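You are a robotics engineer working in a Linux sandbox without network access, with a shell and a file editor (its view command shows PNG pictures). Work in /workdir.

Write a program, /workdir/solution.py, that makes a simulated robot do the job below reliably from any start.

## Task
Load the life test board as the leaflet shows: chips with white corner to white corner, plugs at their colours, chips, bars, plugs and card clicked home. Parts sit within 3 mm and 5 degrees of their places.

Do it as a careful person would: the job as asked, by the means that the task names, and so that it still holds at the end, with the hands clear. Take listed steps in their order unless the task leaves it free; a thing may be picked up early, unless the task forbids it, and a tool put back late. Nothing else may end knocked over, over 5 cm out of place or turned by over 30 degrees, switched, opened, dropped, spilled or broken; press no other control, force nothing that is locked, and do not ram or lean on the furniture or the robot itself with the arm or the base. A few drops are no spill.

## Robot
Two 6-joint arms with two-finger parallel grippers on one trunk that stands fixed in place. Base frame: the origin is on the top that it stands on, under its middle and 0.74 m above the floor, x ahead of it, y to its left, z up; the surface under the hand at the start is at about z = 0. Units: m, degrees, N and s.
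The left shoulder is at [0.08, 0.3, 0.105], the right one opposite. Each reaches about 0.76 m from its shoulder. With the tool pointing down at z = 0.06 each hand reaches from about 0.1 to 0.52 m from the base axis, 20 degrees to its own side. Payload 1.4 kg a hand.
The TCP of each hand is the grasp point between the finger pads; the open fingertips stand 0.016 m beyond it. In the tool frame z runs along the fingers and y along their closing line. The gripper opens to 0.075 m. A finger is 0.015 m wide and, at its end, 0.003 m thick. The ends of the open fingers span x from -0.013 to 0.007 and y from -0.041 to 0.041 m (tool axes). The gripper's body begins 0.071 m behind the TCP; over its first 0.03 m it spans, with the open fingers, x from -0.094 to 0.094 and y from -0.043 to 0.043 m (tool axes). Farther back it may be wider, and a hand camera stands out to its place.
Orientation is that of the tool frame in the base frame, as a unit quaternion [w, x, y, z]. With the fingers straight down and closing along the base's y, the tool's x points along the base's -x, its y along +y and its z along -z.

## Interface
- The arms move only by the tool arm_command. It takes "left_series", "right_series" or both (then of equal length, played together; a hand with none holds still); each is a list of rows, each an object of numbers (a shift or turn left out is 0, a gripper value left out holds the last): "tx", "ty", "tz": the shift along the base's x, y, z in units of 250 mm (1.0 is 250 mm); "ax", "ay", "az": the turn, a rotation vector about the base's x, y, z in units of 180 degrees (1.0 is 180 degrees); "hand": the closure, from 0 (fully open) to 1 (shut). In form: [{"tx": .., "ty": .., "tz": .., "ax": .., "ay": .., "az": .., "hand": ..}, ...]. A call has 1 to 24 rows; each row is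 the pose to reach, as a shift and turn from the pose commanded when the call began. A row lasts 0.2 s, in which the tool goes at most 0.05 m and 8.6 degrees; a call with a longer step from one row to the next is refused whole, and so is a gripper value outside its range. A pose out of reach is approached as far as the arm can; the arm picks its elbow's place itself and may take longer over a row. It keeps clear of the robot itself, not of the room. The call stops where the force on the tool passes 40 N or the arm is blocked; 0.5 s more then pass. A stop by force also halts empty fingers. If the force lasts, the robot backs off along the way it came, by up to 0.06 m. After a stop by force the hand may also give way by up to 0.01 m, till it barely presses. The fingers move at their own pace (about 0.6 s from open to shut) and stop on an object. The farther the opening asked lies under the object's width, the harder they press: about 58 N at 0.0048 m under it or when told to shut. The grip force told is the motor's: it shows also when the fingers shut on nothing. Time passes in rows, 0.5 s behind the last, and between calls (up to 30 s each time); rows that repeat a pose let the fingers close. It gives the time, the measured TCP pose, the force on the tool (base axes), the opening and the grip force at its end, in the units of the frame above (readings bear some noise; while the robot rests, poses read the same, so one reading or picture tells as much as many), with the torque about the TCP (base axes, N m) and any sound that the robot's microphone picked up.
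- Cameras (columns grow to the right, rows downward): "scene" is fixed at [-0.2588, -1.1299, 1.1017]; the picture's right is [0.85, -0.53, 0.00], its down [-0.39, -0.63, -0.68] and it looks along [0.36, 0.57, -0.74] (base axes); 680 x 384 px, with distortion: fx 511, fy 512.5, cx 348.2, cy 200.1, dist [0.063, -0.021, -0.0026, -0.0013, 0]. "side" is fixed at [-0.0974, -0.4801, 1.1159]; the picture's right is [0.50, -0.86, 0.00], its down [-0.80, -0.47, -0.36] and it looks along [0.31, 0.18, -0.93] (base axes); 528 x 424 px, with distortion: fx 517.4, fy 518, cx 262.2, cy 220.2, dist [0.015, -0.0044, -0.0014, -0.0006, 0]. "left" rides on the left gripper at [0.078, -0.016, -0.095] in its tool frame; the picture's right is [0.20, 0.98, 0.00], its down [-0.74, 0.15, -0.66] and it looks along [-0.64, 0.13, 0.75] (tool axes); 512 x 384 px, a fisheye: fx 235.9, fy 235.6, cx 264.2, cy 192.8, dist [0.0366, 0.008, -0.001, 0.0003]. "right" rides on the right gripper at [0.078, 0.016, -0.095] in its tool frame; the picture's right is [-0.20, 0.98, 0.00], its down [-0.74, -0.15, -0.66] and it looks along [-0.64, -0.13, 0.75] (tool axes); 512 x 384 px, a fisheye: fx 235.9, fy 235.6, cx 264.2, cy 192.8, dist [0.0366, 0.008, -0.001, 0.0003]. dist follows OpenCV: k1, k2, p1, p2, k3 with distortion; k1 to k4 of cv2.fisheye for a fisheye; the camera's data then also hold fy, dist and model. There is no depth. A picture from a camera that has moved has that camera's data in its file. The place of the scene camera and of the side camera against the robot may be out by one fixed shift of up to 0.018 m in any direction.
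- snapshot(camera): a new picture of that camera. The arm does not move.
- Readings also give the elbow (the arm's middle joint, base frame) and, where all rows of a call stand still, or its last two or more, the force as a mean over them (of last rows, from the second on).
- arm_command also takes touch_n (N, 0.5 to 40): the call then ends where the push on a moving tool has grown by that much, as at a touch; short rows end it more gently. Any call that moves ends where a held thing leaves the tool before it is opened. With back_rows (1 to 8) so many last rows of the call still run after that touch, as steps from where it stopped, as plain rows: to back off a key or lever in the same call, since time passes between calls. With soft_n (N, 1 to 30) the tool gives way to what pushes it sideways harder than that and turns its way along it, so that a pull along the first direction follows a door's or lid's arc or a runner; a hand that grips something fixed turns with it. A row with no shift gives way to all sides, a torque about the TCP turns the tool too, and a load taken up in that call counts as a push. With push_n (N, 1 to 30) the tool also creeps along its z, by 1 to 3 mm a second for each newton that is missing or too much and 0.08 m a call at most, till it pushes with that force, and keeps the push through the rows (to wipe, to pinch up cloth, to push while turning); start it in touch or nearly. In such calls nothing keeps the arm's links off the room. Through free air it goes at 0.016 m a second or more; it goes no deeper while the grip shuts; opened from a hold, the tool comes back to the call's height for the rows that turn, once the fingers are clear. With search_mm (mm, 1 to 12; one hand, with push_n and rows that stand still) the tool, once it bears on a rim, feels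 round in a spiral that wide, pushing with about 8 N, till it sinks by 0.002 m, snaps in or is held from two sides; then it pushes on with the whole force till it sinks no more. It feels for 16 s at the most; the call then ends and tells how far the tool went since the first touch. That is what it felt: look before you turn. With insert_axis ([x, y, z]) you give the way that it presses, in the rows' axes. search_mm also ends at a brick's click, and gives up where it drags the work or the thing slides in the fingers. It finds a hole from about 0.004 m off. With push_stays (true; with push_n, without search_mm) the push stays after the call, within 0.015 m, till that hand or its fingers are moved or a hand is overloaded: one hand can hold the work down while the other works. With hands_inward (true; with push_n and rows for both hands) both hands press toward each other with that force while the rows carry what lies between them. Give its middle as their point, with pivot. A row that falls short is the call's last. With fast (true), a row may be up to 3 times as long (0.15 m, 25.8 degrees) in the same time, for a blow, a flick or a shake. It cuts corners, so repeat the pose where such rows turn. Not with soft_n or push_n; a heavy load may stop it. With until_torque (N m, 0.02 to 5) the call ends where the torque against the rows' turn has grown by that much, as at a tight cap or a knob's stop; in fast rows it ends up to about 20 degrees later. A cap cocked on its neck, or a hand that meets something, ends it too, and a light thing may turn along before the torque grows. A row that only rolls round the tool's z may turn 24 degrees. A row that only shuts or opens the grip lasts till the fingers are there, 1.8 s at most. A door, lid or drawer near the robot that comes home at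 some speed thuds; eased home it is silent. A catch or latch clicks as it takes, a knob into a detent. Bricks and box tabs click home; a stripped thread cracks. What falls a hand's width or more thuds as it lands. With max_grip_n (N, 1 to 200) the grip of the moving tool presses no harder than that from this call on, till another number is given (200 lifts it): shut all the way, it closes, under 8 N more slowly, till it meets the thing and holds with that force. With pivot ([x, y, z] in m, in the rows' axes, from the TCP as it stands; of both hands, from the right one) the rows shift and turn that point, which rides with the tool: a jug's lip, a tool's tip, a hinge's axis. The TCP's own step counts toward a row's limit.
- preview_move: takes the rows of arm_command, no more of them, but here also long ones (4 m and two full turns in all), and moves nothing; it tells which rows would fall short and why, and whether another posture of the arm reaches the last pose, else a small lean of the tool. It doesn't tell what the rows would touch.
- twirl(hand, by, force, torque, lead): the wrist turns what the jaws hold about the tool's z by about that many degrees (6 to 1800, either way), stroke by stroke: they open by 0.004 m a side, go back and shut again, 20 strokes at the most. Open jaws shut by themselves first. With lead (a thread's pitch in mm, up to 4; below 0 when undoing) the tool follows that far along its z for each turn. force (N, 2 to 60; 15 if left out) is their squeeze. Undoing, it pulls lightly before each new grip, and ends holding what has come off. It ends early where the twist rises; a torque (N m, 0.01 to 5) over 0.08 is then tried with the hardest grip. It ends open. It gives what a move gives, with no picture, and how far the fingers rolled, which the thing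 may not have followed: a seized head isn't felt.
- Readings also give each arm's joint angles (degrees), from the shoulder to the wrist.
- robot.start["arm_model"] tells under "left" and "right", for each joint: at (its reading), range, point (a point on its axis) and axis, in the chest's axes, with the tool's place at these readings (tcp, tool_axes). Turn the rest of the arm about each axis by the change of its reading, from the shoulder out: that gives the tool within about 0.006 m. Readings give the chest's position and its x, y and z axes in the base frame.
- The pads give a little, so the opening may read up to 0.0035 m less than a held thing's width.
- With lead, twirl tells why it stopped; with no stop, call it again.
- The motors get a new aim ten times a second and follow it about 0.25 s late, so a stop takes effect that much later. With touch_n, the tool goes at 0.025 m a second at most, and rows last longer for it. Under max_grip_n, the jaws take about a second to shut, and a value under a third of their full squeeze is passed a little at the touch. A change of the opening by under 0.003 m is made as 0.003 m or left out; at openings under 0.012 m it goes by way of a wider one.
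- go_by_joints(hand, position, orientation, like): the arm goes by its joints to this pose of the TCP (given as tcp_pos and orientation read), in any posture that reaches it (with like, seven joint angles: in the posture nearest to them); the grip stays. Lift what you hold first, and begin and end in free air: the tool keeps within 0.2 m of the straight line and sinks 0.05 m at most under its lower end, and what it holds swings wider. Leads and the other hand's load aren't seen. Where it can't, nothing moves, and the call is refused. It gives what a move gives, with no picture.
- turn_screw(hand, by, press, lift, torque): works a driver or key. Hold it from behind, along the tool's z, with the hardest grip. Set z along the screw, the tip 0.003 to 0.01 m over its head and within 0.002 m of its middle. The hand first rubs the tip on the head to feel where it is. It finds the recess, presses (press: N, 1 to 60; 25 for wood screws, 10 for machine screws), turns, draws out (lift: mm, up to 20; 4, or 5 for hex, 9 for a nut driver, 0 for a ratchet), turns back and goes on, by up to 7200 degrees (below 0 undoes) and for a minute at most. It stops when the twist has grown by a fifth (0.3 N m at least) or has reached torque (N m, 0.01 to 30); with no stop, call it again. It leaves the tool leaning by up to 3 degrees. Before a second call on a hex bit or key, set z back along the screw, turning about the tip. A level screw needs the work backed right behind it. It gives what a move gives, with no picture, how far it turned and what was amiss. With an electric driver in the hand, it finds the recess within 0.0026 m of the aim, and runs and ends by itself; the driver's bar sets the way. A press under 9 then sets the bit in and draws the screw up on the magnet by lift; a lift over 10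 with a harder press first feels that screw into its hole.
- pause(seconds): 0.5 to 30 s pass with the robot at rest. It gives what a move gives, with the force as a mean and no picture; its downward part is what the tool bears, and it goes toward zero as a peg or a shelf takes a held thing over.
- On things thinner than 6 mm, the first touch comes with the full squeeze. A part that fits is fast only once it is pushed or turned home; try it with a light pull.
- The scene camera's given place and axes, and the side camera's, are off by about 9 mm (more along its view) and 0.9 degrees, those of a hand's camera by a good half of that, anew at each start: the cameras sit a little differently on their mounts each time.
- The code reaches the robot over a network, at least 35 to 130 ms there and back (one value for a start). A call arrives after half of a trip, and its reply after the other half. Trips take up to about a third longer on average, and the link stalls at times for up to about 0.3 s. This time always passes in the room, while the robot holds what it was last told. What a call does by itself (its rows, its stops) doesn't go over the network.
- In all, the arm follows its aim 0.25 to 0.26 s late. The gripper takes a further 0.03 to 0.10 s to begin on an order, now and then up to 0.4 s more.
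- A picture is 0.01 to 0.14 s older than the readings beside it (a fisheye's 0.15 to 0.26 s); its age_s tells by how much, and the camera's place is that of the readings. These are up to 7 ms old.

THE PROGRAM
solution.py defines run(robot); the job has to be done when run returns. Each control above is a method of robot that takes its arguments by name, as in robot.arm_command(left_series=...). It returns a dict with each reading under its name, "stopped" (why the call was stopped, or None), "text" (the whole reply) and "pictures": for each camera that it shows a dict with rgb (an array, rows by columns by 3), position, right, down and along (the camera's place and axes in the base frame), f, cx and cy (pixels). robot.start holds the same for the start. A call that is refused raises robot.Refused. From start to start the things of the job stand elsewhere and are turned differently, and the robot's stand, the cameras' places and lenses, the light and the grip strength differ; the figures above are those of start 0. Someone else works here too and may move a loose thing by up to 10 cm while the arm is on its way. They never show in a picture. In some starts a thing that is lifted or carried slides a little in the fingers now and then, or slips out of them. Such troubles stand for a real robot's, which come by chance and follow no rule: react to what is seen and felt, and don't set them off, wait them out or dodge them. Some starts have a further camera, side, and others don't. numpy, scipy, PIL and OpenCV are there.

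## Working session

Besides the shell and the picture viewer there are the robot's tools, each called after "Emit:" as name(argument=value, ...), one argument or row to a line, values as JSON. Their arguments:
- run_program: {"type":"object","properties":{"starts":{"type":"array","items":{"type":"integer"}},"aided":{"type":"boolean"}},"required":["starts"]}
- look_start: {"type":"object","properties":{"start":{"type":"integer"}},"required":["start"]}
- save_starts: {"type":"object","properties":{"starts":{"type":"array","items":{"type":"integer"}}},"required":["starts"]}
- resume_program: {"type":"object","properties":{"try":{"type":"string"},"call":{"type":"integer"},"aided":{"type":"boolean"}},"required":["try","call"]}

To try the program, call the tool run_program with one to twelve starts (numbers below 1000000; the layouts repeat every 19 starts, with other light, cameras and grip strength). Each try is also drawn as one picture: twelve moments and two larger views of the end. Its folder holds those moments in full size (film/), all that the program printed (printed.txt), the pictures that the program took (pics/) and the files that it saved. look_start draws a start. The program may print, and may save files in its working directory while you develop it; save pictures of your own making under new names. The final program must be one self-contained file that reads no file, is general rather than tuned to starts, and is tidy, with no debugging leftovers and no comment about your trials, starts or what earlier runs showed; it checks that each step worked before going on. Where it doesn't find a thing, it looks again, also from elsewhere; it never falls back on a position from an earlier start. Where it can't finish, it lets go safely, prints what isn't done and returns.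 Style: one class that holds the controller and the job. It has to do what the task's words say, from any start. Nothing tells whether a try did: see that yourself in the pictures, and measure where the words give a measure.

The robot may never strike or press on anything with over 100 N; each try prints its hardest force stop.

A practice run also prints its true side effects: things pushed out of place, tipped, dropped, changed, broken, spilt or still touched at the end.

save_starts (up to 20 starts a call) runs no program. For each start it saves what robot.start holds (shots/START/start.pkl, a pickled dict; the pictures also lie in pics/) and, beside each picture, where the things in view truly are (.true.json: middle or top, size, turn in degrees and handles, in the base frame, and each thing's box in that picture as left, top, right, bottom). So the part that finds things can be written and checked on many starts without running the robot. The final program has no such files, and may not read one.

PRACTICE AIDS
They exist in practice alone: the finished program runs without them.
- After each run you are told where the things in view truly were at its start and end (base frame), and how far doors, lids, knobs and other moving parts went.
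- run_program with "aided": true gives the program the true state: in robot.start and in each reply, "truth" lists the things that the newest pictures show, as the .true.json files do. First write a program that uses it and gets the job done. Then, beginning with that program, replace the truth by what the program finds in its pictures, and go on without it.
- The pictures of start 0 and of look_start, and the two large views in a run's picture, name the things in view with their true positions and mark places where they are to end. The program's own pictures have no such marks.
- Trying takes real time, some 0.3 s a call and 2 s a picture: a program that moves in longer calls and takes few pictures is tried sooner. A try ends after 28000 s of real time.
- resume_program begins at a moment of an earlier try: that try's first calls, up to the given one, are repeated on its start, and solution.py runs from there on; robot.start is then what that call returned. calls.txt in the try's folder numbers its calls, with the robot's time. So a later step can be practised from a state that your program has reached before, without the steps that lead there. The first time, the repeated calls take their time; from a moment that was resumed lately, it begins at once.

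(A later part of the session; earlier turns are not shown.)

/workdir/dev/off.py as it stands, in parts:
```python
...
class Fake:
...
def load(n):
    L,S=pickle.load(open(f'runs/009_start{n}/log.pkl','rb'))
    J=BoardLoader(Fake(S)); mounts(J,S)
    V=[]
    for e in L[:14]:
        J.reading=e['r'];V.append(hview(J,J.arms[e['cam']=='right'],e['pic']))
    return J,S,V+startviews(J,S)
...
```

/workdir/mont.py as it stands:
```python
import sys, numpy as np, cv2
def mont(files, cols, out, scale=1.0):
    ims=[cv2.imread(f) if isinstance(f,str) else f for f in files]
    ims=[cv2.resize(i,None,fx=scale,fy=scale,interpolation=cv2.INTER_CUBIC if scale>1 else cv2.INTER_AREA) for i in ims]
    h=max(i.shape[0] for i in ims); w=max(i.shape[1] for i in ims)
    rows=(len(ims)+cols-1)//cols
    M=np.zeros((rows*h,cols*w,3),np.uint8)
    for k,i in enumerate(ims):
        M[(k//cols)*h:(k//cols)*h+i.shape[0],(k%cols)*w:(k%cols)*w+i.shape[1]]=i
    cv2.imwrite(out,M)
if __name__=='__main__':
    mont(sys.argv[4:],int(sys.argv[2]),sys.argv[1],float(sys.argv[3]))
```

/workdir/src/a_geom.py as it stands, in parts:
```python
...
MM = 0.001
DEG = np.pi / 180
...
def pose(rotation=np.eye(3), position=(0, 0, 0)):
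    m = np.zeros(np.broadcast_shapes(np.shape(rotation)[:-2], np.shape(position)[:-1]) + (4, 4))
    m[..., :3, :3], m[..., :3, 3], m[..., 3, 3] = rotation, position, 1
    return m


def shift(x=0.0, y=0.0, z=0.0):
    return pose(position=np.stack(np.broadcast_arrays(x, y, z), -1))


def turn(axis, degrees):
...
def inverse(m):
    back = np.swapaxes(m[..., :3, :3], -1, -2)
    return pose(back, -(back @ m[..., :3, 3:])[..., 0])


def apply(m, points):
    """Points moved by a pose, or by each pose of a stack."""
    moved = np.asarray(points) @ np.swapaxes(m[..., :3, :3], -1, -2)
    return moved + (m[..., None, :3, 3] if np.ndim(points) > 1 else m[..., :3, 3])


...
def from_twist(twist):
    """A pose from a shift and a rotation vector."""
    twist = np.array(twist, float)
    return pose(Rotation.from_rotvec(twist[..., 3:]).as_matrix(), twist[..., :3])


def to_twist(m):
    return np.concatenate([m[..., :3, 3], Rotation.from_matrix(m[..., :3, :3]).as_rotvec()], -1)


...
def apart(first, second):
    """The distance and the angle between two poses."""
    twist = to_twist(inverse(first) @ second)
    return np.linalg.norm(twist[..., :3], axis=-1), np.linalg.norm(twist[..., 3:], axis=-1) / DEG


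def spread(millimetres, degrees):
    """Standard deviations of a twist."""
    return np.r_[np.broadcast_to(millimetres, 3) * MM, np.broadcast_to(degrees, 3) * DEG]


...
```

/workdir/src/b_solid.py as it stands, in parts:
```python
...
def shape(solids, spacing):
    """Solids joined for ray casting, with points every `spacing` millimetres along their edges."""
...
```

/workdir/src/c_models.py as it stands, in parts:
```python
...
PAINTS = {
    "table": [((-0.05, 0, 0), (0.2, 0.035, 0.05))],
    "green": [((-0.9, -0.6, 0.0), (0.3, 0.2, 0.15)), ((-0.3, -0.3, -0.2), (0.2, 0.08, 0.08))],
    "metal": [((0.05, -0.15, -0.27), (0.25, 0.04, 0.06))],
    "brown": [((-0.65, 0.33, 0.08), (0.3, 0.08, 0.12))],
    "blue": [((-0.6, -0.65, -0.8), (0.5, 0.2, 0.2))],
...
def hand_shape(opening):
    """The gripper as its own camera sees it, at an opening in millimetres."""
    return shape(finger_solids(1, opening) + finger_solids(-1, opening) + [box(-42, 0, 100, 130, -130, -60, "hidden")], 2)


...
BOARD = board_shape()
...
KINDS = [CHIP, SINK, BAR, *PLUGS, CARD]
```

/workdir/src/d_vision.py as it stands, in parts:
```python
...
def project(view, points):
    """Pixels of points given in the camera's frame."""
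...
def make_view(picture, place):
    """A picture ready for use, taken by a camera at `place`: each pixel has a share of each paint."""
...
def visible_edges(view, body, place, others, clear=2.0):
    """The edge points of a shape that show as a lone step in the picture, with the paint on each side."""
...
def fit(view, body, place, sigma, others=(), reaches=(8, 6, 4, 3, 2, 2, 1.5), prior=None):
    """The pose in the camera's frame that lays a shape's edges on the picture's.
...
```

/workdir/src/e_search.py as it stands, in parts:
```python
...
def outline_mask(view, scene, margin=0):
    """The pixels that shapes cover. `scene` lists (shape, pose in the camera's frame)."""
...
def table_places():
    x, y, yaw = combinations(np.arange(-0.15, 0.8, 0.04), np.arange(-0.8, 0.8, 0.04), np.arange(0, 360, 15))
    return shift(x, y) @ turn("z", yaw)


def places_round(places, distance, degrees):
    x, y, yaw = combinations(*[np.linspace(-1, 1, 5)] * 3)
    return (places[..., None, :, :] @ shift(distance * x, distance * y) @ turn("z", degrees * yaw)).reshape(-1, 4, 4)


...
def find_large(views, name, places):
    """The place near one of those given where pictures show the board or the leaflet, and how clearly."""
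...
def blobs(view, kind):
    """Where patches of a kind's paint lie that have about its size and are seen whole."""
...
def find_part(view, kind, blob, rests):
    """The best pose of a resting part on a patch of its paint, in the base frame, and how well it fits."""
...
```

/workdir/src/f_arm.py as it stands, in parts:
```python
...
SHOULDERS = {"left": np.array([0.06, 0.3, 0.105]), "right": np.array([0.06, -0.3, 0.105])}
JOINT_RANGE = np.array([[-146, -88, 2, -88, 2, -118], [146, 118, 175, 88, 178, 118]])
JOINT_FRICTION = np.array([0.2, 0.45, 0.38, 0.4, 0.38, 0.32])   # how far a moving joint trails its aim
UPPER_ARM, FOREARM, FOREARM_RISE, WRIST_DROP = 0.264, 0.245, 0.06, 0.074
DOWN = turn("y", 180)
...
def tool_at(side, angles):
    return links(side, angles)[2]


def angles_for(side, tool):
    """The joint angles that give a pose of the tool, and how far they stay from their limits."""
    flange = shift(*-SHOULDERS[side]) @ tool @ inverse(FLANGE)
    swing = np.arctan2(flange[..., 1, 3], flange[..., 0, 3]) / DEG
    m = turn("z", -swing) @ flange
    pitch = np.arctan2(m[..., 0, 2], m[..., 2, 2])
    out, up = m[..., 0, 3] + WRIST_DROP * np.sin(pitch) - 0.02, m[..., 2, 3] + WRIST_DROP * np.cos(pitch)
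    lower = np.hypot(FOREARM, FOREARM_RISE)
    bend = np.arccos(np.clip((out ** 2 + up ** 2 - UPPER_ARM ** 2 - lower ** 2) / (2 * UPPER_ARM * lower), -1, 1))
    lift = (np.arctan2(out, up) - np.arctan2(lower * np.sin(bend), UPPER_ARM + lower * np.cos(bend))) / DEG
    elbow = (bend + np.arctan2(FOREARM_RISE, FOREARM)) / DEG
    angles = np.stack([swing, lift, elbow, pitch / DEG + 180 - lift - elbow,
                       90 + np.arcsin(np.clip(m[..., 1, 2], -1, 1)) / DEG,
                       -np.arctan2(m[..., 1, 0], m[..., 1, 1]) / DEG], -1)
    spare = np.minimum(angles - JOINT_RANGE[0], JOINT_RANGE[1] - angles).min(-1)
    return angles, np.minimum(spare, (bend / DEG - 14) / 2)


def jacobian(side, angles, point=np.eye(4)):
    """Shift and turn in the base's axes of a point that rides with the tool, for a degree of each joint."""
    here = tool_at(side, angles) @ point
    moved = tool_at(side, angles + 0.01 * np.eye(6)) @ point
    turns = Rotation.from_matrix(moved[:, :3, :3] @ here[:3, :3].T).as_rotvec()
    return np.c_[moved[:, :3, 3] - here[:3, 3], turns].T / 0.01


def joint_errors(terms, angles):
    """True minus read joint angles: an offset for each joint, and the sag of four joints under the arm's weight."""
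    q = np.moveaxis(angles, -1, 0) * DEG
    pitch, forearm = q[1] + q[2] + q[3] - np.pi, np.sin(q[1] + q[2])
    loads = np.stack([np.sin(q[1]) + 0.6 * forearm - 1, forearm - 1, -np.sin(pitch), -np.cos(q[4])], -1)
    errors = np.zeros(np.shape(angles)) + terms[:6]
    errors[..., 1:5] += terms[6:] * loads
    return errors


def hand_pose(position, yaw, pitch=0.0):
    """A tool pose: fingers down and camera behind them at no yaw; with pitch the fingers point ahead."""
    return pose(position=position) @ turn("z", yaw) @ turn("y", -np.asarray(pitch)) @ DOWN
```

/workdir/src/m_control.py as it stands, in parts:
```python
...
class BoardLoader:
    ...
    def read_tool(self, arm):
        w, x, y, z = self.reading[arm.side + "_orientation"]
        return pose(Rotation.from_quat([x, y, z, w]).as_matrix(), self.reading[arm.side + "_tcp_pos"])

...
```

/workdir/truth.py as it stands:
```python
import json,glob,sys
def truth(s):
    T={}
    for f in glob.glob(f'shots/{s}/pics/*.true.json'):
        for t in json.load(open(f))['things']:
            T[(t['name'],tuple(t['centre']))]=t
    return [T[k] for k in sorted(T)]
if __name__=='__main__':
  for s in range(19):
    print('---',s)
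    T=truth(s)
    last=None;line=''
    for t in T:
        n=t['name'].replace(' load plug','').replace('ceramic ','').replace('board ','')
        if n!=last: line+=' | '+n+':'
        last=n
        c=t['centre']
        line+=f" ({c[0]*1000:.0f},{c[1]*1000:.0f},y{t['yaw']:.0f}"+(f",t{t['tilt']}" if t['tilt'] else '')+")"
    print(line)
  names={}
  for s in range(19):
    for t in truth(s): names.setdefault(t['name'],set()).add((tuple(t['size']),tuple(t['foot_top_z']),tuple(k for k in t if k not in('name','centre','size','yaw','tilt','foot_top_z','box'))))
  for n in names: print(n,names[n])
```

```bash
cd /workdir && cat > tmp/t7.py <<'E'
exec(open("dev/off.py").read())
sig=np.array([1,1,1,3,2,4,.5,.5,1,.5,15,15,15,5,5,5,1,1,1,1,1])
for n in (44,63,82,69):
    R,M0=pickle.load(open(f'tmp/sights{n}.pkl','rb'))
    B=shift(.24,-.05)@turn('z',-90)
    for side in('left','right'):
        rs=[r for r in R if r.side==side]
        roots=np.array([np.linalg.cholesky(np.linalg.inv(4*np.linalg.inv(r.information+np.diag(spread(100,30)**-2.))+np.diag(spread(.8,.2)**2))).T for r in rs])
        M=np.array([r.motors for r in rs]);P=np.array([r.mount@r.place for r in rs])
        def tool(x,m): return shift(*x[10:13]*MM)@shift(*SHOULDERS[side])@turn('x',x[19])@turn('y',x[20])@shift(*-SHOULDERS[side])@tool_at(side,m+joint_errors(x[:10],m))@from_twist(x[13:19]*spread(1,1))
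        def res(x): return np.r_[x/sig,np.einsum('nij,nj->ni',roots,to_twist(inverse(tool(x,M)@P)@B)).ravel()]
        o=least_squares(res,np.zeros(21),loss='soft_l1',f_scale=2)
        m=M0[side]
        tw=to_twist(inverse(tool(o.x,M)@P)@B)
        print(n,side[0],o.x[:6].round(1),o.x[6:10].round(2),o.x[10:13].round(1),o.x[13:19].round(1),o.x[19:].round(2),'rms',(tw.std(0)/spread(1,1)).round(2),(1000*(tool(o.x,m)-tool_at(side,m))[:3,3]).round(1))
        if n==44 and side=='left': print((tw/spread(1,1)).round(1), [r.count for r in rs], (rs[0].mount[:3,3]*1000))
E
python tmp/t7.py
```

```text
44 l [-0.7  0.3  0.4 -0.  -2.1 -0.1] [ 0.14 -0.01  0.42 -0.48] [ 0.9 -3.2 -3.2] [-0.7  0.6 -1.2  0.1 -0.4 -0. ] [ 0.22 -1.38] rms [2.13 1.4  2.28 0.37 0.34 0.18] [ 0.  -0.6  3.1]
[[ 1.9  0.9 -1.3 -0.2 -0.4  0.1]
 [ 1.4  1.7 -0.3 -0.  -0.3  0. ]
 [-7.7 -4.4  8.8 -1.3  1.2  0.4]
 [ 1.5 -0.2 -0.2  0.5 -0.2 -0.2]
 [ 0.1 -0.9 -0.4 -0.1 -0.  -0.4]
 [-0.2  0.5 -0.1 -0.  -0.   0.1]
 [ 0.2 -1.1  0.  -0.1  0.2 -0.3]
 [-0.2 -1.1 -0.4  0.1  0.1 -0.1]
 [-0.3  0.9  0.1  0.1 -0.   0.1]
 [-0.4  0.8 -0.1  0.   0.   0.1]
 [-0.5  1.3  0.   0.1  0.1  0.1]
 [ 0.6 -0.3 -0.1  0.2 -0.2 -0. ]
 [-0.6  0.1  1.2  0.1  0.   0. ]
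 [ 0.2 -0.3  0.1 -0.2  0.1 -0.1]
 [ 0.2 -0.7 -0.6 -0.2  0.  -0. ]] [np.int64(797), np.int64(764), np.int64(345), np.int64(967), np.int64(799), np.int64(844), np.int64(499), np.int64(944), np.int64(835), np.int64(831), np.int64(313), np.int64(682), np.int64(818), np.int64(852), np.int64(539)] [  80.355  -14.75  -102.861]
44 r [-0.1  0.1 -0.  -1.9 -1.  -1.4] [ 0.31 -0.01  0.37 -0.27] [-7.7  0.5 -3. ] [-0.8 -0.4 -2.6  0.1 -0.4 -0.1] [-0.31 -0.68] rms [0.43 0.5  0.27 0.11 0.11 0.16] [0.8 1.3 1.5]
63 l [-0.9  0.4  0.7 -0.3 -2.2 -0.2] [ 0.2   0.02  0.23 -0.6 ] [ 1.4 -2.8 -2.5] [-0.6  0.6 -1.3  0.2 -0.3 -0. ] [ 0.09 -1.52] rms [1.87 1.29 2.11 0.27 0.32 0.19] [ 0.3 -1.1  2.9]
63 r [-0.1  0.   0.1 -1.9 -0.9 -1.4] [ 0.33 -0.    0.37 -0.3 ] [-7.8  0.7 -2.7] [-1.  -0.5 -2.9 -0.  -0.4 -0.1] [-0.32 -0.65] rms [0.42 0.36 0.22 0.1  0.11 0.16] [0.7 1.4 1.7]
82 l [-0.9  0.4  0.2  0.2 -2.1 -0.2] [ 0.04  0.    0.35 -0.6 ] [ 1.6 -2.6 -4.6] [-0.6  0.9 -1.9  0.2 -0.4 -0. ] [ 0.22 -1.49] rms [1.99 1.12 2.2  0.23 0.31 0.2 ] [ 0.7 -1.1  3.7]
82 r [-0.1  0.1  0.1 -1.9 -1.  -1.6] [ 0.29 -0.    0.29 -0.24] [-7.7  0.5 -3. ] [-0.8 -0.2 -2.9 -0.1 -0.3 -0.1] [-0.36 -0.71] rms [0.44 0.46 0.29 0.09 0.11 0.13] [0.6 1.2 1.9]
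69 l [ 0.5  0.3  0.7 -2.6  1.8 -1.9] [ 0.31  0.    0.36 -0.52] [-7.9  2.1  0.8] [-0.6  0.6 -0.7  0.1 -0.3 -0.1] [ 0.3  -1.29] rms [1.27 1.11 1.07 0.39 0.15 0.17] [ 0.4 -1.4  2.9]
69 r [ 0.1  0.1  0.   1.1 -0.6  5. ] [ 0.37 -0.01  0.41 -0.15] [ 4.7 -3.5 -5. ] [-1.  -0.3 -3.4 -0.1 -0.4  0.3] [-0.34 -0.57] rms [0.54 0.61 0.21 0.09 0.07 0.17] [1.3 2.1 2.3]
```

```bash
cd /workdir && cat > tmp/t8.py <<'E'
exec(open("dev/off.py").read())
for n in (26,22):
    L,S=pickle.load(open(f'runs/009_start{n}/log.pkl','rb'))
    J=BoardLoader(Fake(S))
    for e in [dict(r=S,cam='left'),dict(r=S,cam='right')]+L[:14:3]:
        J.reading=e['r'];a=J.arms[e['cam']=='right']
        q=np.delete(J.reading[a.side+'_joint angles'],2)
        if a.side=='left': q=q*(-1,1,1,1,-1,-1)+(0,0,0,0,180,0)
        print(n,a.side,q,(to_twist(inverse(tool_at(a.side,q))@J.read_tool(a))/spread(1,1)).round(1))
    print({k:(v if k!='joints' else [(j['point'],j['axis']) for j in v][:3]) for k,v in S['arm_model']['right'].items()} if isinstance(S['arm_model']['right'],dict) else S['arm_model']['right'])
E
python tmp/t8.py
```

```text
26 left [-0.5 25.  77.5 78.2 90.5 -0.8] [-0.2  0.1 -0.3 -0.  -0.   0.1]
26 right [ 0.6 25.3 73.7 81.  89.3 -0.7] [-0.1  0.2  0.   0.  -0.   0.2]
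26 left [-99.3 -14.  108.6  84.7  90.4   0.2] [-0.  -0.1 -0.1  0.   0.   0.2]
26 left [ -4.   -7.6 103.8  84.   89.6  -0.4] [-0.   0.  -0.2  0.1  0.  -0. ]
26 left [ 91.8  -8.  103.9  84.2  89.7  -0.1] [-0.3  0.3  0.1  0.1 -0.  -0. ]
26 right [ 36.1  -8.4 104.8  84.4  90.2  -0.8] [-0.  -0.   0.   0.  -0.   0.1]
26 right [-59.7  -7.4 103.7  84.2  90.3  -0.6] [ 0.2  0.1 -0.  -0.  -0.  -0. ]
{'at': [0.59, 25.33, 0.0, 73.72, 80.97, 89.26, -0.65], 'range': [[-148.0, 173.0], [-88.0, 118.0], [0.0, 0.0], [2.0, 175.0], [-88.0, 88.0], [2.0, 178.0], [-118.0, 118.0]], 'point': [[0.06, -0.3, -0.0409], [0.08, -0.2998, 0.0], [0.08, -0.2998, 0.0], [0.1929, -0.2986, 0.2387], [0.4443, -0.296, 0.2594], [0.4838, -0.2956, 0.1854], [0.4442, -0.2956, 0.1501]], 'axis': [[0.0, 0.0, 1.0], [-0.0103, 0.9999, 0.0], [0.0, 0.0, 0.0], [-0.0103, 0.9999, 0.0], [-0.0103, 0.9999, 0.0], [-0.9999, -0.0103, 0.0004], [-0.0005, 0.013, -0.9999]], 'slides': [False, False, False, False, False, False, False], 'tcp': [0.4002, -0.2948, 0.0191], 'tool_axes': [[-0.9998, -0.0217, 0.0002], [-0.0217, 0.9997, 0.013], [-0.0005, 0.013, -0.9999]]}
22 left [-0.5 25.1 76.  79.  90.7 -0.6] [ 0.2  0.2  0.1 -0.   0.1 -0.1]
22 right [ 0.6 26.  72.2 83.5 89.3  0.5] [-0.1 -0.  -0.3 -0.   0.   0.1]
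22 left [-99.9 -13.6 108.3  84.7  90.3  -0.2] [-0.1  0.2 -0.1  0.1 -0.  -0. ]
22 left [ -4.3  -8.3 104.4  84.3  89.5   0.3] [-0.1 -0.  -0.3 -0.1 -0.  -0. ]
22 left [ 91.6  -7.9 103.7  84.2  89.5   0.3] [-0.1  0.1  0.1  0.  -0.   0. ]
22 right [ 36.1  -7.3 103.7  84.1  89.8   0.1] [-0.   0.1 -0.1  0.   0.  -0. ]
22 right [-59.7  -8.4 104.6  84.3  90.6   0.3] [ 0.2  0.1  0.4 -0.   0.1  0. ]
{'at': [0.57, 25.95, 0.0, 72.18, 83.51, 89.28, 0.53], 'range': [[-148.0, 173.0], [-88.0, 118.0], [0.0, 0.0], [2.0, 175.0], [-88.0, 88.0], [2.0, 178.0], [-118.0, 118.0]], 'point': [[0.06, -0.3, -0.0409], [0.08, -0.2998, 0.0], [0.08, -0.2998, 0.0], [0.1955, -0.2986, 0.2374], [0.4465, -0.2961, 0.2621], [0.4839, -0.2958, 0.187], [0.4434, -0.2957, 0.1529]], 'axis': [[0.0, 0.0, 1.0], [-0.01, 1.0, 0.0], [0.0, 0.0, 0.0], [-0.01, 1.0, 0.0], [-0.01, 1.0, 0.0], [-0.9995, -0.01, 0.0287], [-0.0289, 0.0122, -0.9995]], 'slides': [False, False, False, False, False, False, False], 'tcp': [0.3956, -0.2941, 0.0232], 'tool_axes': [[-0.9996, -0.0008, 0.0289], [-0.0005, 0.9999, 0.0123], [-0.0289, 0.0122, -0.9995]]}
```

```bash
cd /workdir && python - <<'E'
s=open('src/f_arm.py').read()
a=s.index('def joint_errors'); b=s.index('def hand_pose')
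s=s[:a]+'''def joint_errors(terms, angles):
    """True minus read joint angles: an offset for each joint, and the sag of four joints under the arm's weight."""
    q = np.moveaxis(angles, -1, 0) * DEG
    pitch, forearm = q[1] + q[2] + q[3] - np.pi, np.sin(q[1] + q[2])
    loads = np.stack([np.sin(q[1]) + 0.6 * forearm - 1, forearm - 1, -np.sin(pitch), -np.cos(q[4])], -1)
    errors = np.zeros(np.shape(angles)) + terms[:6]
    errors[..., 1:5] += terms[6:10] * loads
    return errors


def footing(arm):
    """How an arm's foot is shifted and tilted against the readings' frame."""
    shoulder, terms = SHOULDERS[arm.side], arm.terms
    return shift(*shoulder + terms[10:13] * MM) @ turn("x", terms[13]) @ turn("y", terms[14]) @ shift(*-shoulder)


def true_tool(arm, motors):
    return footing(arm) @ tool_at(arm.side, motors + joint_errors(arm.terms, motors))


def motors_for(arm, tool):
    """The motors' angles that truly give a pose of the tool, and how far they stay from their limits."""
    angles, stretch = angles_for(arm.side, inverse(footing(arm)) @ tool)
    motors = angles - joint_errors(arm.terms, angles - joint_errors(arm.terms, angles))
    return motors, np.minimum(np.minimum(motors - JOINT_RANGE[0], JOINT_RANGE[1] - motors).min(-1), stretch)


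'''+s[b:]
s=s.replace('''    """The joint angles that give a pose of the tool, and how far they stay from their limits."""
    flange''','''    """The joint angles that give a pose of the tool, and how far the elbow stays from being stretched."""
    flange''')
s=s.replace('''    spare = np.minimum(angles - JOINT_RANGE[0], JOINT_RANGE[1] - angles).min(-1)
    return angles, np.minimum(spare, (bend / DEG - 14) / 2)
''','''    return angles, (bend / DEG - 14) / 2
''')
s=s.replace('''UPPER_ARM, FOREARM,''','''# How an arm differs from its readings: six joint offsets, four sags, the foot's shift (mm) and the foot's tilt.
USUAL_TERMS = np.array([0, 0, 0, 0, 0, 0, 0.5, 0, 0.5, 0, 0, 0, 0, 0, 0])
TERM_SPREADS = np.array([1, 0.6, 0.6, 2.5, 1.5, 3.5, 0.4, 0.2, 0.4, 0.4, 15, 15, 6, 0.4, 0.7])
UPPER_ARM, FOREARM,''')
open('src/f_arm.py','w').write(s)
E
cat > src/m_control.py <<'E'
# ---------------------------------------------------------------- the controller and the job

class Trouble(Exception):
    """A step did not work as it should."""


class BoardLoader:
    def __init__(self, robot):
        self.robot, self.reading = robot, robot.start
        self.arms = [Record(side=side, terms=USUAL_TERMS.copy(), mount=None, aim=None, bias=np.zeros(6), held=None)
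                     for side in SHOULDERS]
        for arm in self.arms:
            arm.first = self.motors(arm)
        self.board = self.leaflet = None
        self.sightings, self.parts = [], []
        self.ground = np.zeros(MAP_SIZE, np.int8)

    # ------------------------------------------------------------ readings and commands

    def read_tool(self, arm):
        w, x, y, z = self.reading[arm.side + "_orientation"]
        return pose(Rotation.from_quat([x, y, z, w]).as_matrix(), self.reading[arm.side + "_tcp_pos"])

    def motors(self, arm):
        """The joint readings, sharpened by the finer reading of the tool's position."""
        tool = self.read_tool(arm)
        angles = np.delete(self.reading[arm.side + "_joint angles"], 2)
        if arm.side == "left":
            angles = angles * (-1, 1, 1, 1, -1, -1) + (0, 0, 0, 0, 180, 0)
        angles = (2 * angles + angles_for(arm.side, tool)[0]) / 3
        slope = jacobian(arm.side, angles)[:3]
        gap = tool[:3, 3] - tool_at(arm.side, angles)[:3, 3]
        return angles + slope.T @ np.linalg.solve(slope @ slope.T + np.eye(3) * (3 * MM) ** 2, gap)

    def tool(self, arm):
        return true_tool(arm, self.motors(arm))

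    def opening(self, arm):
        return self.reading[arm.side + "_width"] / MM

    def send(self, arm, aims, opening=None, stride=0.035, **options):
        """Runs the motors' aim through the given joint angles, at most `stride` in a row."""
        steps = []
        for before, after in zip([arm.aim, *aims], aims):
            fine = tool_at(arm.side, np.linspace(before, after, 9))
            lengths, turns = apart(fine[:-1], fine[1:])
            count = int(8 * max(lengths.max() / stride, turns.max() / 7.5)) + 1
            steps += list(np.linspace(before, after, count + 1)[1:])
        grip = {} if opening is None else {"hand": float(np.clip(1 - opening / 75, 0, 1))}
        for first in range(0, len(steps), 24):
            batch, start = np.array(steps[first:first + 24]), tool_at(arm.side, arm.aim)
            tools = tool_at(arm.side, batch)
            moves = np.c_[(tools[:, :3, 3] - start[:3, 3]) / 0.25,
                          Rotation.from_matrix(tools[:, :3, :3] @ start[:3, :3].T).as_rotvec() / np.pi]
            rows = [dict(zip(("tx", "ty", "tz", "ax", "ay", "az"), move), **grip) for move in moves.tolist()]
            self.reading = self.robot.arm_command(**{arm.side + "_series": rows}, **options)
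            arm.aim = batch[-1]
            if self.reading["stopped"]:
                arm.aim = self.motors(arm)
                return False
        return True

    def reset_aim(self, arm):
        """Makes the commanded pose known again, in free air."""
        arm.aim = self.motors(arm)
        tool = tool_at(arm.side, arm.aim)
        x, y, z, w = Rotation.from_matrix(tool[:3, :3]).as_quat().tolist()
        self.reading = self.robot.go_by_joints(hand=arm.side, position=tool[:3, 3].tolist(), orientation=[w, x, y, z])

E
cat > src/n_see.py <<'E'
    # ------------------------------------------------------------ seeing

    def find_mount(self, arm, picture):
        """Finds where a hand's camera sits from the fingers in its picture."""
        given = inverse(self.read_tool(arm)) @ camera_place(picture)
        fingers = fit(make_view(picture, camera_place(picture)), hand_shape(round(self.opening(arm))), inverse(given),
                      spread(5, 0.5), reaches=(20, 15, 10, 8, 6, 4, 3, 3, 2, 2, 1.5))
        arm.mount = inverse(fingers.place) if fingers.matched > 0.5 else given

    def view_of(self, picture, arm=None):
        """A picture made ready, with the fingers masked."""
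        view = make_view(picture, self.tool(arm) @ arm.mount if arm else camera_place(picture))
        view.arm, view.motors = arm, arm and self.motors(arm)
        view.blockers = [(hand_shape(round(self.opening(arm))), inverse(arm.mount))] if arm else []
        view.open = view.usable * ~outline_mask(view, view.blockers, 2)
        return view

    def look(self, arm):
        self.reading = self.robot.pause(seconds=0.5)
        return self.view_of(self.robot.snapshot(camera=arm.side)["pictures"][arm.side], arm)

    def loaded(self, board):
        """The parts that sit on the board, as a scene."""
        return [(part.kind.shape, board @ part.seat) for part in self.parts if part.seat is not None]

    def sight_board(self, view, rough=False):
        """Fits the board in a hand's picture and keeps that for the calibration. Gives its pose as seen, or None."""
        place = find_large([view], "board", places_round(self.board, 0.04, 8))[0] if rough else self.board
        place, reaches = inverse(view.place) @ place, (10, 8, 6, 4, 3, 2, 2, 1.5)
        found = fit(view, BOARD, place, spread(10, 2), self.loaded(place), reaches)
        if found.count < 80 or found.matched < 0.55:
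            return None
        doubt = 4 * np.linalg.inv(found.information + np.diag(spread(100, 30) ** -2)) + np.diag(spread(0.8, 0.2) ** 2)
        self.sightings.append(Record(arm=view.arm, motors=view.motors, place=view.arm.mount @ found.place,
                                     weight=np.linalg.cholesky(np.linalg.inv(doubt)).T))
        return view.place @ found.place

    def calibrate(self, views=()):
        """Fits the board's place and the arms' errors to the sightings of the board, and corrects views by them."""
        start, groups = self.board, []
        for arm in self.arms:
            own = [s for s in self.sightings if s.arm is arm]
            own = own[:10] + own[10:][-30:]
            groups.append([np.array([getattr(s, key) for s in own]) for key in ("motors", "place", "weight")])

        def misfits(values):
            self.board, errors = start @ shift(*values[:2] * MM) @ turn("z", values[2]), [values[:3] / 30]
            for arm, terms, (motors, places, weights) in zip(self.arms, values[3:].reshape(2, -1), groups):
                arm.terms = terms
                at_first = (true_tool(arm, arm.first) - tool_at(arm.side, arm.first))[:3, 3]
                errors += [(terms - USUAL_TERMS) / TERM_SPREADS, at_first / (3 * MM)]
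                if len(motors):
                    gaps = to_twist(inverse(true_tool(arm, motors) @ places) @ self.board)
                    errors.append((weights @ gaps[..., None]).ravel())
            return np.concatenate(errors)

        guess = np.concatenate([np.zeros(3)] + [arm.terms for arm in self.arms])
        misfits(least_squares(misfits, guess, loss="soft_l1", f_scale=2, max_nfev=25).x)
        for view in views:
            if view.arm:
                view.place = true_tool(view.arm, view.motors) @ view.arm.mount

E
cat >> src/d_vision.py <<'E'
def camera_place(picture):
    axes = np.c_[picture["right"], picture["down"], picture["along"]]
    return pose(Rotation.from_matrix(axes).as_matrix(), picture["position"])


E
cat > src/g_map.py <<'E'
MAP_SIZE=(600,1000)
E
cat > pre.py <<'E'
import sys,glob,pickle,time,json; sys.path.insert(0,'/workdir')
_src=''.join(open(_f).read() for _f in sorted(glob.glob('/workdir/src/[a-z]_*.py')))
open('/workdir/tmp/all.py','w').write(_src)
exec(compile(_src,'/workdir/tmp/all.py','exec'))
from mont import mont
np.set_printoptions(precision=3,suppress=True,linewidth=170,legacy='1.25')
camT=camera_place
PCOL=dict(table=(150,130,90),green=(0,160,0),metal=(160,190,190),brown=(130,60,20),blue=(0,60,255),dark=(0,0,0),white=(255,255,255),red=(255,0,0),yellow=(255,255,0),orange=(255,130,0),purple=(200,0,200),paper=(200,200,160))
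def paintimg(v):
    C=np.array([PCOL[n] for n in PAINTS],float)
    return (np.einsum('khw,kc->hwc',v.shares,C)+(1-v.shares.sum(0))[...,None]*np.array([0,255,255])).astype(np.uint8)[:,:,::-1]
def draw(v,items,sc=2,im=None,others=()):
    if im is None: im=cv2.resize((255*(v.rgb[:,:,::-1]/255)**.8).astype(np.uint8),None,fx=sc,fy=sc,interpolation=cv2.INTER_CUBIC)
    for k,(b,pl) in enumerate(items):
        e=visible_edges(v,b,pl,[x for j,x in enumerate(items) if j!=k]+list(others))
        for u,l in zip(project(v,apply(pl,b.points[e.index])),e.lone):
            cv2.circle(im,tuple(int(t) for t in np.round(((u+.5)*sc-.5)*16)),14,(255,0,255) if l else (255,255,0),-1,cv2.LINE_AA,4)
    return im
E
cat > dev/off.py <<'E'
exec(open("/workdir/pre.py").read())
from truth import truth
class Fake:
    def __init__(s,start): s.start=start
def yawof(p): return np.arctan2(p[1,0],p[0,0])/DEG
def startviews(J,S):
    J.reading=S
    for a in J.arms: J.find_mount(a,S['pictures'][a.side])
    return [J.view_of(S['pictures'][a.side],a) for a in J.arms]+[J.view_of(S['pictures'][c]) for c in('scene','side') if c in S['pictures']]
def prep(n,run='009'):
    L,S=pickle.load(open(f'runs/{run}_start{n}/log.pkl','rb'))
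    J=BoardLoader(Fake(S)); V0=startviews(J,S); V=[]
    for e in L:
        if e['cam'] in('left','right'):
            J.reading=e['r'];V.append(J.view_of(e['pic'],J.arms[e['cam']=='right']))
    V+=V0
    J.board=find_large(V0,'board',table_places())[0]
    for rough in(1,0):
        J.sightings=[]
        for v in V:
            if v.arm: v.board=J.sight_board(v,rough)
        J.calibrate(V)
    return J,S,V
E
cat > tmp/t4.py <<'E'
exec(open("dev/off.py").read())
out={}
for n in range(19,29):
    t=time.time();J,S,V=prep(n);t1=time.time()
    T=[t for t in truth(n%19)]
    print(n,J.board[:2,3],round(yawof(J.board),1),len(J.sightings),[a.terms.round(1)[[0,3,4,5,10,11,12,13,14]].tolist() for a in J.arms],round(t1-t,1))
    for v in V: v.shares=None; v.light=None
    pickle.dump(([a.terms for a in J.arms],J.board),open(f'tmp/cal{n}.pkl','wb'))
E
python tmp/t4.py
```

```text
19 [ 0.241 -0.351] -90.0 9 [[-0.2, 4.5, -0.3, 0.7, 18.9, -0.3, -1.6, 0.1, 0.2], [-0.1, -2.5, -0.4, 0.4, -10.2, -1.4, -1.0, -0.1, -0.8]] 7.3
20 [ 0.24  -0.349] -90.3 9 [[0.4, 4.5, 0.4, -0.8, 19.3, -1.6, -0.5, 0.1, 0.4], [-0.2, -2.0, 0.5, 2.9, -8.6, 1.0, -1.6, -0.1, -0.8]] 7.1
21 [ 0.238 -0.349] -90.3 10 [[-0.1, 0.1, -0.2, 2.1, 1.3, -2.6, -3.2, 0.3, -0.8], [0.7, 3.8, 1.9, -3.8, 15.9, 5.3, -5.2, -0.4, -1.3]] 7.2
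22 [ 0.24 -0.35] -90.3 9 [[0.5, 2.5, 0.8, -1.6, 10.9, -0.6, -1.0, 0.1, 0.2], [-0.2, -3.1, -0.5, 1.8, -13.4, -1.2, -1.4, -0.2, -0.6]] 6.8
23 [ 0.24  -0.349] -90.0 9 [[-0.0, 0.7, 0.5, 3.6, 2.8, -1.7, -0.0, 0.0, 0.1], [-0.2, -2.5, -0.8, 0.1, -10.6, -0.8, -2.1, -0.3, -0.6]] 6.7
24 [0.36  0.276] 45.1 8 [[-0.8, -0.0, -0.2, -2.1, -1.4, 4.4, 2.8, 0.2, -0.1], [-0.3, 1.4, 0.1, 1.8, 7.8, 1.9, -3.5, -0.3, -1.0]] 7.3
25 [ 0.239 -0.049] -89.7 10 [[-1.2, 0.0, -2.4, -0.7, -0.3, -1.6, -4.3, 0.2, -0.9], [0.1, -2.1, -1.0, -1.7, -8.2, 0.3, -1.3, -0.3, -0.6]] 7.8
26 [ 0.239 -0.349] -90.3 10 [[0.2, -0.8, -0.8, 3.6, -1.9, -7.3, -3.2, 0.2, -1.2], [0.4, 4.6, 0.5, 5.7, 18.7, -2.9, -4.0, -0.1, -0.9]] 7.3
27 [ 0.238 -0.349] -90.4 9 [[0.3, -1.8, -1.1, -0.6, -7.2, -4.7, -0.9, 0.1, -0.2], [0.1, 1.3, 1.0, -2.4, 5.6, 4.9, -3.6, -0.2, -0.8]] 7.5
28 [ 0.239 -0.349] -90.3 9 [[-0.1, -0.7, -1.7, 0.4, -2.6, -4.4, -0.9, 0.1, -0.2], [0.2, 2.4, -0.2, 0.9, 10.5, -2.4, -4.0, -0.1, -1.0]] 7.5
```

```bash
cd /workdir && sed -i 's/0.5, 0, 0.5, 0, 0, 0, 0, 0, 0\])/0.5, 0, 0.5, 0, 0, 0, -2, 0, -0.8])/; s/15, 15, 6, 0.4, 0.7/15, 15, 5, 0.4, 0.4/' src/f_arm.py && cat >> dev/off.py <<'E'
NAME={'heat sink':'heat sink','ceramic chip':'chip','clamp bar':'clamp bar','pattern card':'pattern card','red load plug':'red plug','yellow load plug':'yellow plug','white load plug':'white plug'}
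def quick(n):
    L,S=pickle.load(open(f'runs/009_start{n}/log.pkl','rb'))
    J=BoardLoader(Fake(S));T,J.board=pickle.load(open(f'tmp/cal{n}.pkl','rb'))
    for a,t in zip(J.arms,T): a.terms=t
    V0=startviews(J,S); V=[]
    for e in L[:14]:
        J.reading=e['r'];V.append(J.view_of(e['pic'],J.arms[e['cam']=='right']))
    return J,S,V+V0
def match(n,f):
    c=apply(f.place,f.kind.shape.middle)
    T=[t for t in truth(n%19) if NAME.get(t['name'])==f.kind.name]
    if not T: return None,9
    d=[np.hypot(*(c[:2]-t['centre'][:2])) for t in T]
    return T[int(np.argmin(d))],min(d)
E
cat > tmp/t9.py <<'E'
exec(open("dev/off.py").read())
allf={}
for n in map(int,sys.argv[1:]):
    J,S,V=quick(n);t0=time.time();F=[];nb=0
    for i,v in enumerate(V):
        for k in KINDS:
            for b in blobs(v,k):
                on=np.abs(apply(inverse(J.board),b.spot))[:2]
                if (on<(.159,.079)).all() or not(-.25<b.spot[0]<.8 and abs(b.spot[1])<.95) or (v.arm and b.distance>.6): continue
                nb+=1
                f=find_part(v,k,b,k.rests)
                if f: f.i=i;f.distance=b.distance;F.append(f)
    print(n,'blobs',nb,'time',round(time.time()-t0))
    good={}
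    for f in F:
        t,d=match(n,f)
        if d<.03: good.setdefault((t['name'],tuple(t['centre'][:2])),[]).append(f'{f.i}:{f.paints:.2f}/{f.matched:.2f}({d*1000:.0f})')
        elif f.score>.35: print('   FALSE',f.i,f.kind.name,f.place[:2,3],round(f.paints,2),round(f.matched,2),f.count)
    for t in truth(n%19):
        if t['name'] in NAME: print('  ',t['name'][:12],' '.join(good.get((t['name'],tuple(t['centre'][:2])),['MISSING'])))
    allf[n]=[Record(i=f.i,kind=f.kind.name,place=f.place,score=f.score,ok=match(n,f)[1]<.03,distance=f.distance) for f in F]
    pickle.dump(allf[n],open(f'tmp/finds{n}.pkl','wb'))
E
python tmp/t4.py >/dev/null; python tmp/t9.py 19 24
```

```text
19 blobs 236 time 26
   FALSE 0 yellow plug [ 0.236 -0.008] 0.53 0.58 81
   FALSE 1 yellow plug [ 0.235 -0.   ] 0.54 0.46 59
   FALSE 1 yellow plug [ 0.23  -0.083] 0.57 0.77 75
   FALSE 2 yellow plug [0.221 0.003] 0.64 0.48 75
   FALSE 2 yellow plug [ 0.22  -0.078] 0.63 0.5 53
   FALSE 2 yellow plug [ 0.209 -0.108] 0.43 0.83 93
   FALSE 3 white plug [0.55  0.388] 0.41 0.43 47
   FALSE 3 yellow plug [0.221 0.001] 0.68 0.44 60
   FALSE 4 white plug [0.536 0.447] 0.44 0.4 39
   FALSE 5 white plug [0.085 0.387] 0.48 0.37 46
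   FALSE 5 white plug [0.234 0.386] 0.43 0.23 24
   FALSE 5 white plug [0.652 0.39 ] 0.21 0.69 25
   FALSE 6 white plug [0.046 0.39 ] 0.49 0.5 75
   FALSE 7 yellow plug [ 0.205 -0.112] 0.41 0.64 67
   FALSE 7 yellow plug [ 0.21  -0.049] 0.43 0.65 67
   FALSE 7 yellow plug [0.217 0.028] 0.41 0.65 85
   FALSE 8 yellow plug [ 0.212 -0.115] 0.56 0.48 49
   FALSE 8 yellow plug [ 0.216 -0.046] 0.49 0.58 53
   FALSE 8 yellow plug [0.216 0.022] 0.45 0.51 60
   FALSE 8 yellow plug [-0.036  0.374] 0.27 0.56 43
   FALSE 9 yellow plug [ 0.216 -0.114] 0.63 0.67 60
   FALSE 9 yellow plug [ 0.222 -0.009] 0.59 0.45 55
   FALSE 9 yellow plug [0.213 0.027] 0.47 0.44 61
   FALSE 10 yellow plug [ 0.213 -0.114] 0.58 0.51 61
   FALSE 10 yellow plug [ 0.225 -0.062] 0.41 0.31 41
   FALSE 11 white plug [ 0.353 -0.607] 0.27 0.53 66
   FALSE 13 white plug [ 0.367 -0.595] 0.39 0.47 85
   FALSE 14 white plug [0.617 0.364] 0.39 0.4 50
   FALSE 15 white plug [0.766 0.032] 0.52 0.5 73
   FALSE 15 yellow plug [ 0.749 -0.393] 0.25 0.61 64
   FALSE 16 chip [ 0.121 -0.462] 0.25 0.68 46
   FALSE 16 heat sink [0.358 0.139] 0.33 0.68 76
   FALSE 16 heat sink [ 0.451 -0.141] 0.4 0.32 163
   FALSE 16 white plug [0.071 0.632] 0.24 0.76 56
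   FALSE 16 white plug [0.04  0.273] 0.32 0.72 42
   FALSE 16 white plug [ 0.068 -0.15 ] 0.35 0.55 31
   FALSE 16 yellow plug [0.223 0.072] 0.2 0.89 73
   FALSE 16 yellow plug [ 0.221 -0.017] 0.3 0.64 63
   FALSE 16 pattern card [0.074 0.542] 0.23 0.85 52
   FALSE 16 pattern card [ 0.065 -0.121] 0.2 0.77 55
   FALSE 17 white plug [ 0.295 -0.581] 0.33 0.55 32
   FALSE 17 white plug [0.486 0.364] 0.34 0.58 54
   FALSE 17 white plug [-0.115 -0.085] 0.27 0.57 135
   FALSE 17 yellow plug [ 0.22  -0.118] 0.68 0.72 119
   FALSE 17 yellow plug [ 0.22  -0.042] 0.72 0.81 131
   FALSE 17 yellow plug [0.223 0.034] 0.7 0.78 124
   FALSE 17 pattern card [ 0.725 -0.361] 0.19 0.87 47
   ceramic chip 2:0.61/0.97(18) 7:0.65/0.88(1) 8:0.66/0.95(2) 9:0.74/0.97(2) 10:0.74/0.93(1) 17:0.56/0.98(7)
   ceramic chip 1:0.67/0.98(8) 2:0.69/0.97(3) 7:0.57/0.94(1) 8:0.63/0.97(2) 9:0.68/0.92(1) 10:0.28/0.78(10) 17:0.56/0.97(7)
   ceramic chip 0:0.68/0.98(13) 1:0.71/0.98(7) 2:0.69/0.98(2) 3:0.74/0.97(10) 7:0.49/0.95(1) 8:0.52/0.93(13) 9:0.63/0.88(1) 17:0.55/0.98(6)
   clamp bar 11:0.60/0.95(1) 12:0.66/0.94(3) 13:0.55/0.89(4) 16:0.71/0.97(19) 17:0.80/0.90(15)
   clamp bar 10:0.57/0.35(12) 11:0.43/0.59(0) 12:0.55/0.61(2) 13:0.60/0.87(3) 17:0.74/0.98(15)
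   clamp bar 12:0.65/0.94(1) 13:0.68/0.90(2) 17:0.75/0.99(14)
   heat sink 0:0.88/0.98(9) 1:0.83/0.93(5) 2:0.93/0.99(2) 7:0.77/0.92(1) 9:0.85/0.96(2) 17:0.90/0.94(4)
   heat sink 0:0.90/0.99(9) 1:0.76/0.96(6) 2:0.90/0.97(1) 3:0.90/1.00(3) 7:0.79/0.94(1) 8:0.79/0.93(2) 10:0.61/0.93(1) 14:0.43/0.42(12) 17:0.90/0.96(6)
   heat sink 3:0.52/0.98(7) 8:0.84/0.96(1) 9:0.73/0.96(2) 11:0.87/0.99(1) 15:0.89/0.94(1) 17:0.89/0.95(9)
   pattern card 10:0.46/0.42(1) 11:0.43/0.57(4) 13:0.53/0.42(4) 17:0.50/0.56(15)
   red load plu 11:0.38/0.70(3) 12:0.19/0.38(17) 16:0.40/0.79(15) 17:0.51/0.80(9)
   white load p 11:0.51/0.76(0) 12:0.54/0.81(0) 13:0.61/0.72(2) 16:0.10/0.64(10) 17:0.59/0.90(12)
   yellow load  11:0.61/0.82(1) 12:0.74/0.50(6) 13:0.77/0.54(9) 16:0.43/0.86(12) 17:0.58/0.77(1)
24 blobs 222 time 26
   FALSE 0 yellow plug [0.295 0.005] 0.41 0.32 39
   FALSE 0 yellow plug [ 0.231 -0.036] 0.47 0.39 52
   FALSE 1 yellow plug [-0.125 -0.243] 0.61 0.36 50
   FALSE 1 yellow plug [0.293 0.011] 0.28 0.59 41
   FALSE 1 yellow plug [ 0.174 -0.077] 0.44 0.38 47
   FALSE 1 yellow plug [ 0.235 -0.036] 0.52 0.33 56
   FALSE 2 yellow plug [ 0.182 -0.081] 0.47 0.39 60
   FALSE 2 yellow plug [ 0.239 -0.039] 0.47 0.28 46
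   FALSE 3 yellow plug [0.307 0.004] 0.5 0.38 55
   FALSE 4 yellow plug [0.048 0.664] 0.43 0.62 60
   FALSE 4 red plug [0.095 0.683] 0.41 0.52 70
   FALSE 5 white plug [0.596 0.435] 0.38 0.32 50
   FALSE 5 yellow plug [0.09  0.601] 0.32 0.6 35
   FALSE 5 red plug [0.133 0.624] 0.38 0.79 44
   FALSE 6 chip [0.113 0.76 ] 0.27 0.55 46
   FALSE 6 white plug [-0.059  0.63 ] 0.31 0.45 38
   FALSE 6 yellow plug [0.108 0.733] 0.5 0.56 79
   FALSE 7 yellow plug [ 0.214 -0.06 ] 0.69 0.58 73
   FALSE 7 yellow plug [ 0.281 -0.014] 0.61 0.5 48
   FALSE 7 yellow plug [ 0.303 -0.004] 0.49 0.59 86
   FALSE 8 yellow plug [ 0.188 -0.081] 0.6 0.57 49
   FALSE 8 yellow plug [ 0.278 -0.017] 0.69 0.44 59
   FALSE 8 yellow plug [ 0.3   -0.005] 0.53 0.59 78
   FALSE 9 yellow plug [ 0.185 -0.078] 0.62 0.59 56
   FALSE 9 yellow plug [ 0.241 -0.044] 0.46 0.61 50
   FALSE 10 yellow plug [ 0.199 -0.102] 0.45 0.64 58
   FALSE 10 yellow plug [ 0.266 -0.012] 0.46 0.67 70
   FALSE 10 yellow plug [ 0.305 -0.007] 0.51 0.48 58
   FALSE 11 white plug [ 0.199 -0.371] 0.39 0.42 49
   FALSE 15 white plug [ 0.293 -0.355] 0.42 0.29 18
   FALSE 16 white plug [0.474 0.461] 0.42 0.77 70
   FALSE 16 yellow plug [ 0.187 -0.086] 0.41 0.74 75
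   FALSE 16 yellow plug [ 0.246 -0.046] 0.45 0.78 79
   FALSE 16 yellow plug [ 0.309 -0.003] 0.51 0.87 66
   FALSE 17 white plug [0.066 0.465] 0.29 0.54 45
   FALSE 17 white plug [0.037 0.333] 0.32 0.6 65
   FALSE 17 white plug [0.482 0.448] 0.51 0.75 51
   FALSE 17 yellow plug [ 0.193 -0.078] 0.72 0.57 74
   FALSE 17 yellow plug [ 0.256 -0.041] 0.55 0.88 38
   FALSE 17 yellow plug [0.319 0.008] 0.5 0.88 38
   FALSE 17 pattern card [ 0.247 -0.319] 0.23 0.66 59
   ceramic chip 1:0.60/0.84(6) 2:0.64/0.92(3) 7:0.72/0.98(11) 8:0.76/0.97(4) 9:0.74/0.97(2) 10:0.38/1.00(9) 16:0.43/1.00(15) 17:0.54/0.98(9)
   ceramic chip 0:0.58/0.90(11) 1:0.59/0.89(6) 2:0.55/0.88(4) 7:0.63/0.98(13) 8:0.71/0.97(4) 9:0.61/1.00(12) 10:0.70/0.99(12) 16:0.43/0.93(13) 17:0.50/1.00(6)
   ceramic chip 0:0.55/0.93(12) 1:0.48/0.93(12) 3:0.65/0.94(1) 7:0.52/0.92(16) 8:0.61/0.93(15) 10:0.65/0.98(14) 16:0.48/0.94(4) 17:0.50/0.99(6)
   clamp bar 2:0.22/0.50(6) 4:0.46/0.78(6) 5:0.55/0.87(8) 16:0.78/0.96(4) 17:0.69/0.93(8)
   clamp bar 2:0.38/0.89(4) 5:0.43/0.78(13) 14:0.61/0.98(1) 16:0.77/0.99(5) 17:0.73/0.94(9)
   clamp bar 5:0.51/0.95(9) 16:0.81/0.95(5) 17:0.76/0.94(9)
   heat sink 0:0.93/0.94(10) 1:0.90/0.94(7) 2:0.52/0.94(4) 7:0.59/0.69(3) 8:0.74/0.85(4) 16:0.84/0.96(3) 17:0.89/0.96(10)
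   heat sink 0:0.85/0.97(11) 2:0.35/0.96(4) 7:0.90/1.00(4) 8:0.93/0.86(4) 9:0.51/0.94(2) 16:0.83/0.94(4) 17:0.90/0.98(9)
   heat sink 1:0.76/0.84(7) 3:0.75/0.91(4) 4:0.74/0.72(5) 14:0.83/0.83(2) 16:0.87/0.97(0) 17:0.87/0.93(9)
   pattern card 2:0.45/0.56(2) 4:0.40/0.66(6) 5:0.44/0.57(9) 16:0.46/0.91(5) 17:0.49/0.86(9)
   red load plu 14:0.34/0.73(2) 16:0.73/0.98(5) 17:0.60/0.93(6)
   white load p 14:0.13/0.85(3) 16:0.71/0.97(5) 17:0.63/0.89(6)
   yellow load  2:0.50/0.86(6) 3:0.49/0.91(6) 14:0.67/0.90(1) 16:0.63/0.88(9) 17:0.53/0.88(14)
```

```bash
cd /workdir && cat > tmp/t10.py <<'E'
exec(open("dev/off.py").read())
K={k.name:k for k in KINDS}
ims=[]
for n in map(int,sys.argv[1:]):
    J,S,V=quick(n);F=pickle.load(open(f'tmp/finds{n}.pkl','rb'))
    for name in('red plug','yellow plug','white plug','pattern card'):
        fs=sorted([f for f in F if f.kind==name and f.ok and V[f.i].arm],key=lambda f:f.distance)[:2]
        for f in fs:
            v=V[f.i];pl=inverse(v.place)@f.place
            sc=5 if 'plug' in name else 3
            u=(project(v,apply(pl,K[name].shape.middle))*sc).astype(int)+120
            for im in (draw(v,[],sc),draw(v,[(K[name].shape,pl)],sc)):
                im=cv2.copyMakeBorder(im,120,120,120,120,0)
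                ims.append(im[u[1]-115:u[1]+115,u[0]-115:u[0]+115])
mont(ims,8,'tmp/a.png')
E
python tmp/t9.py 25 >/dev/null; python tmp/t10.py 19 25
```

```text
(no output)
```

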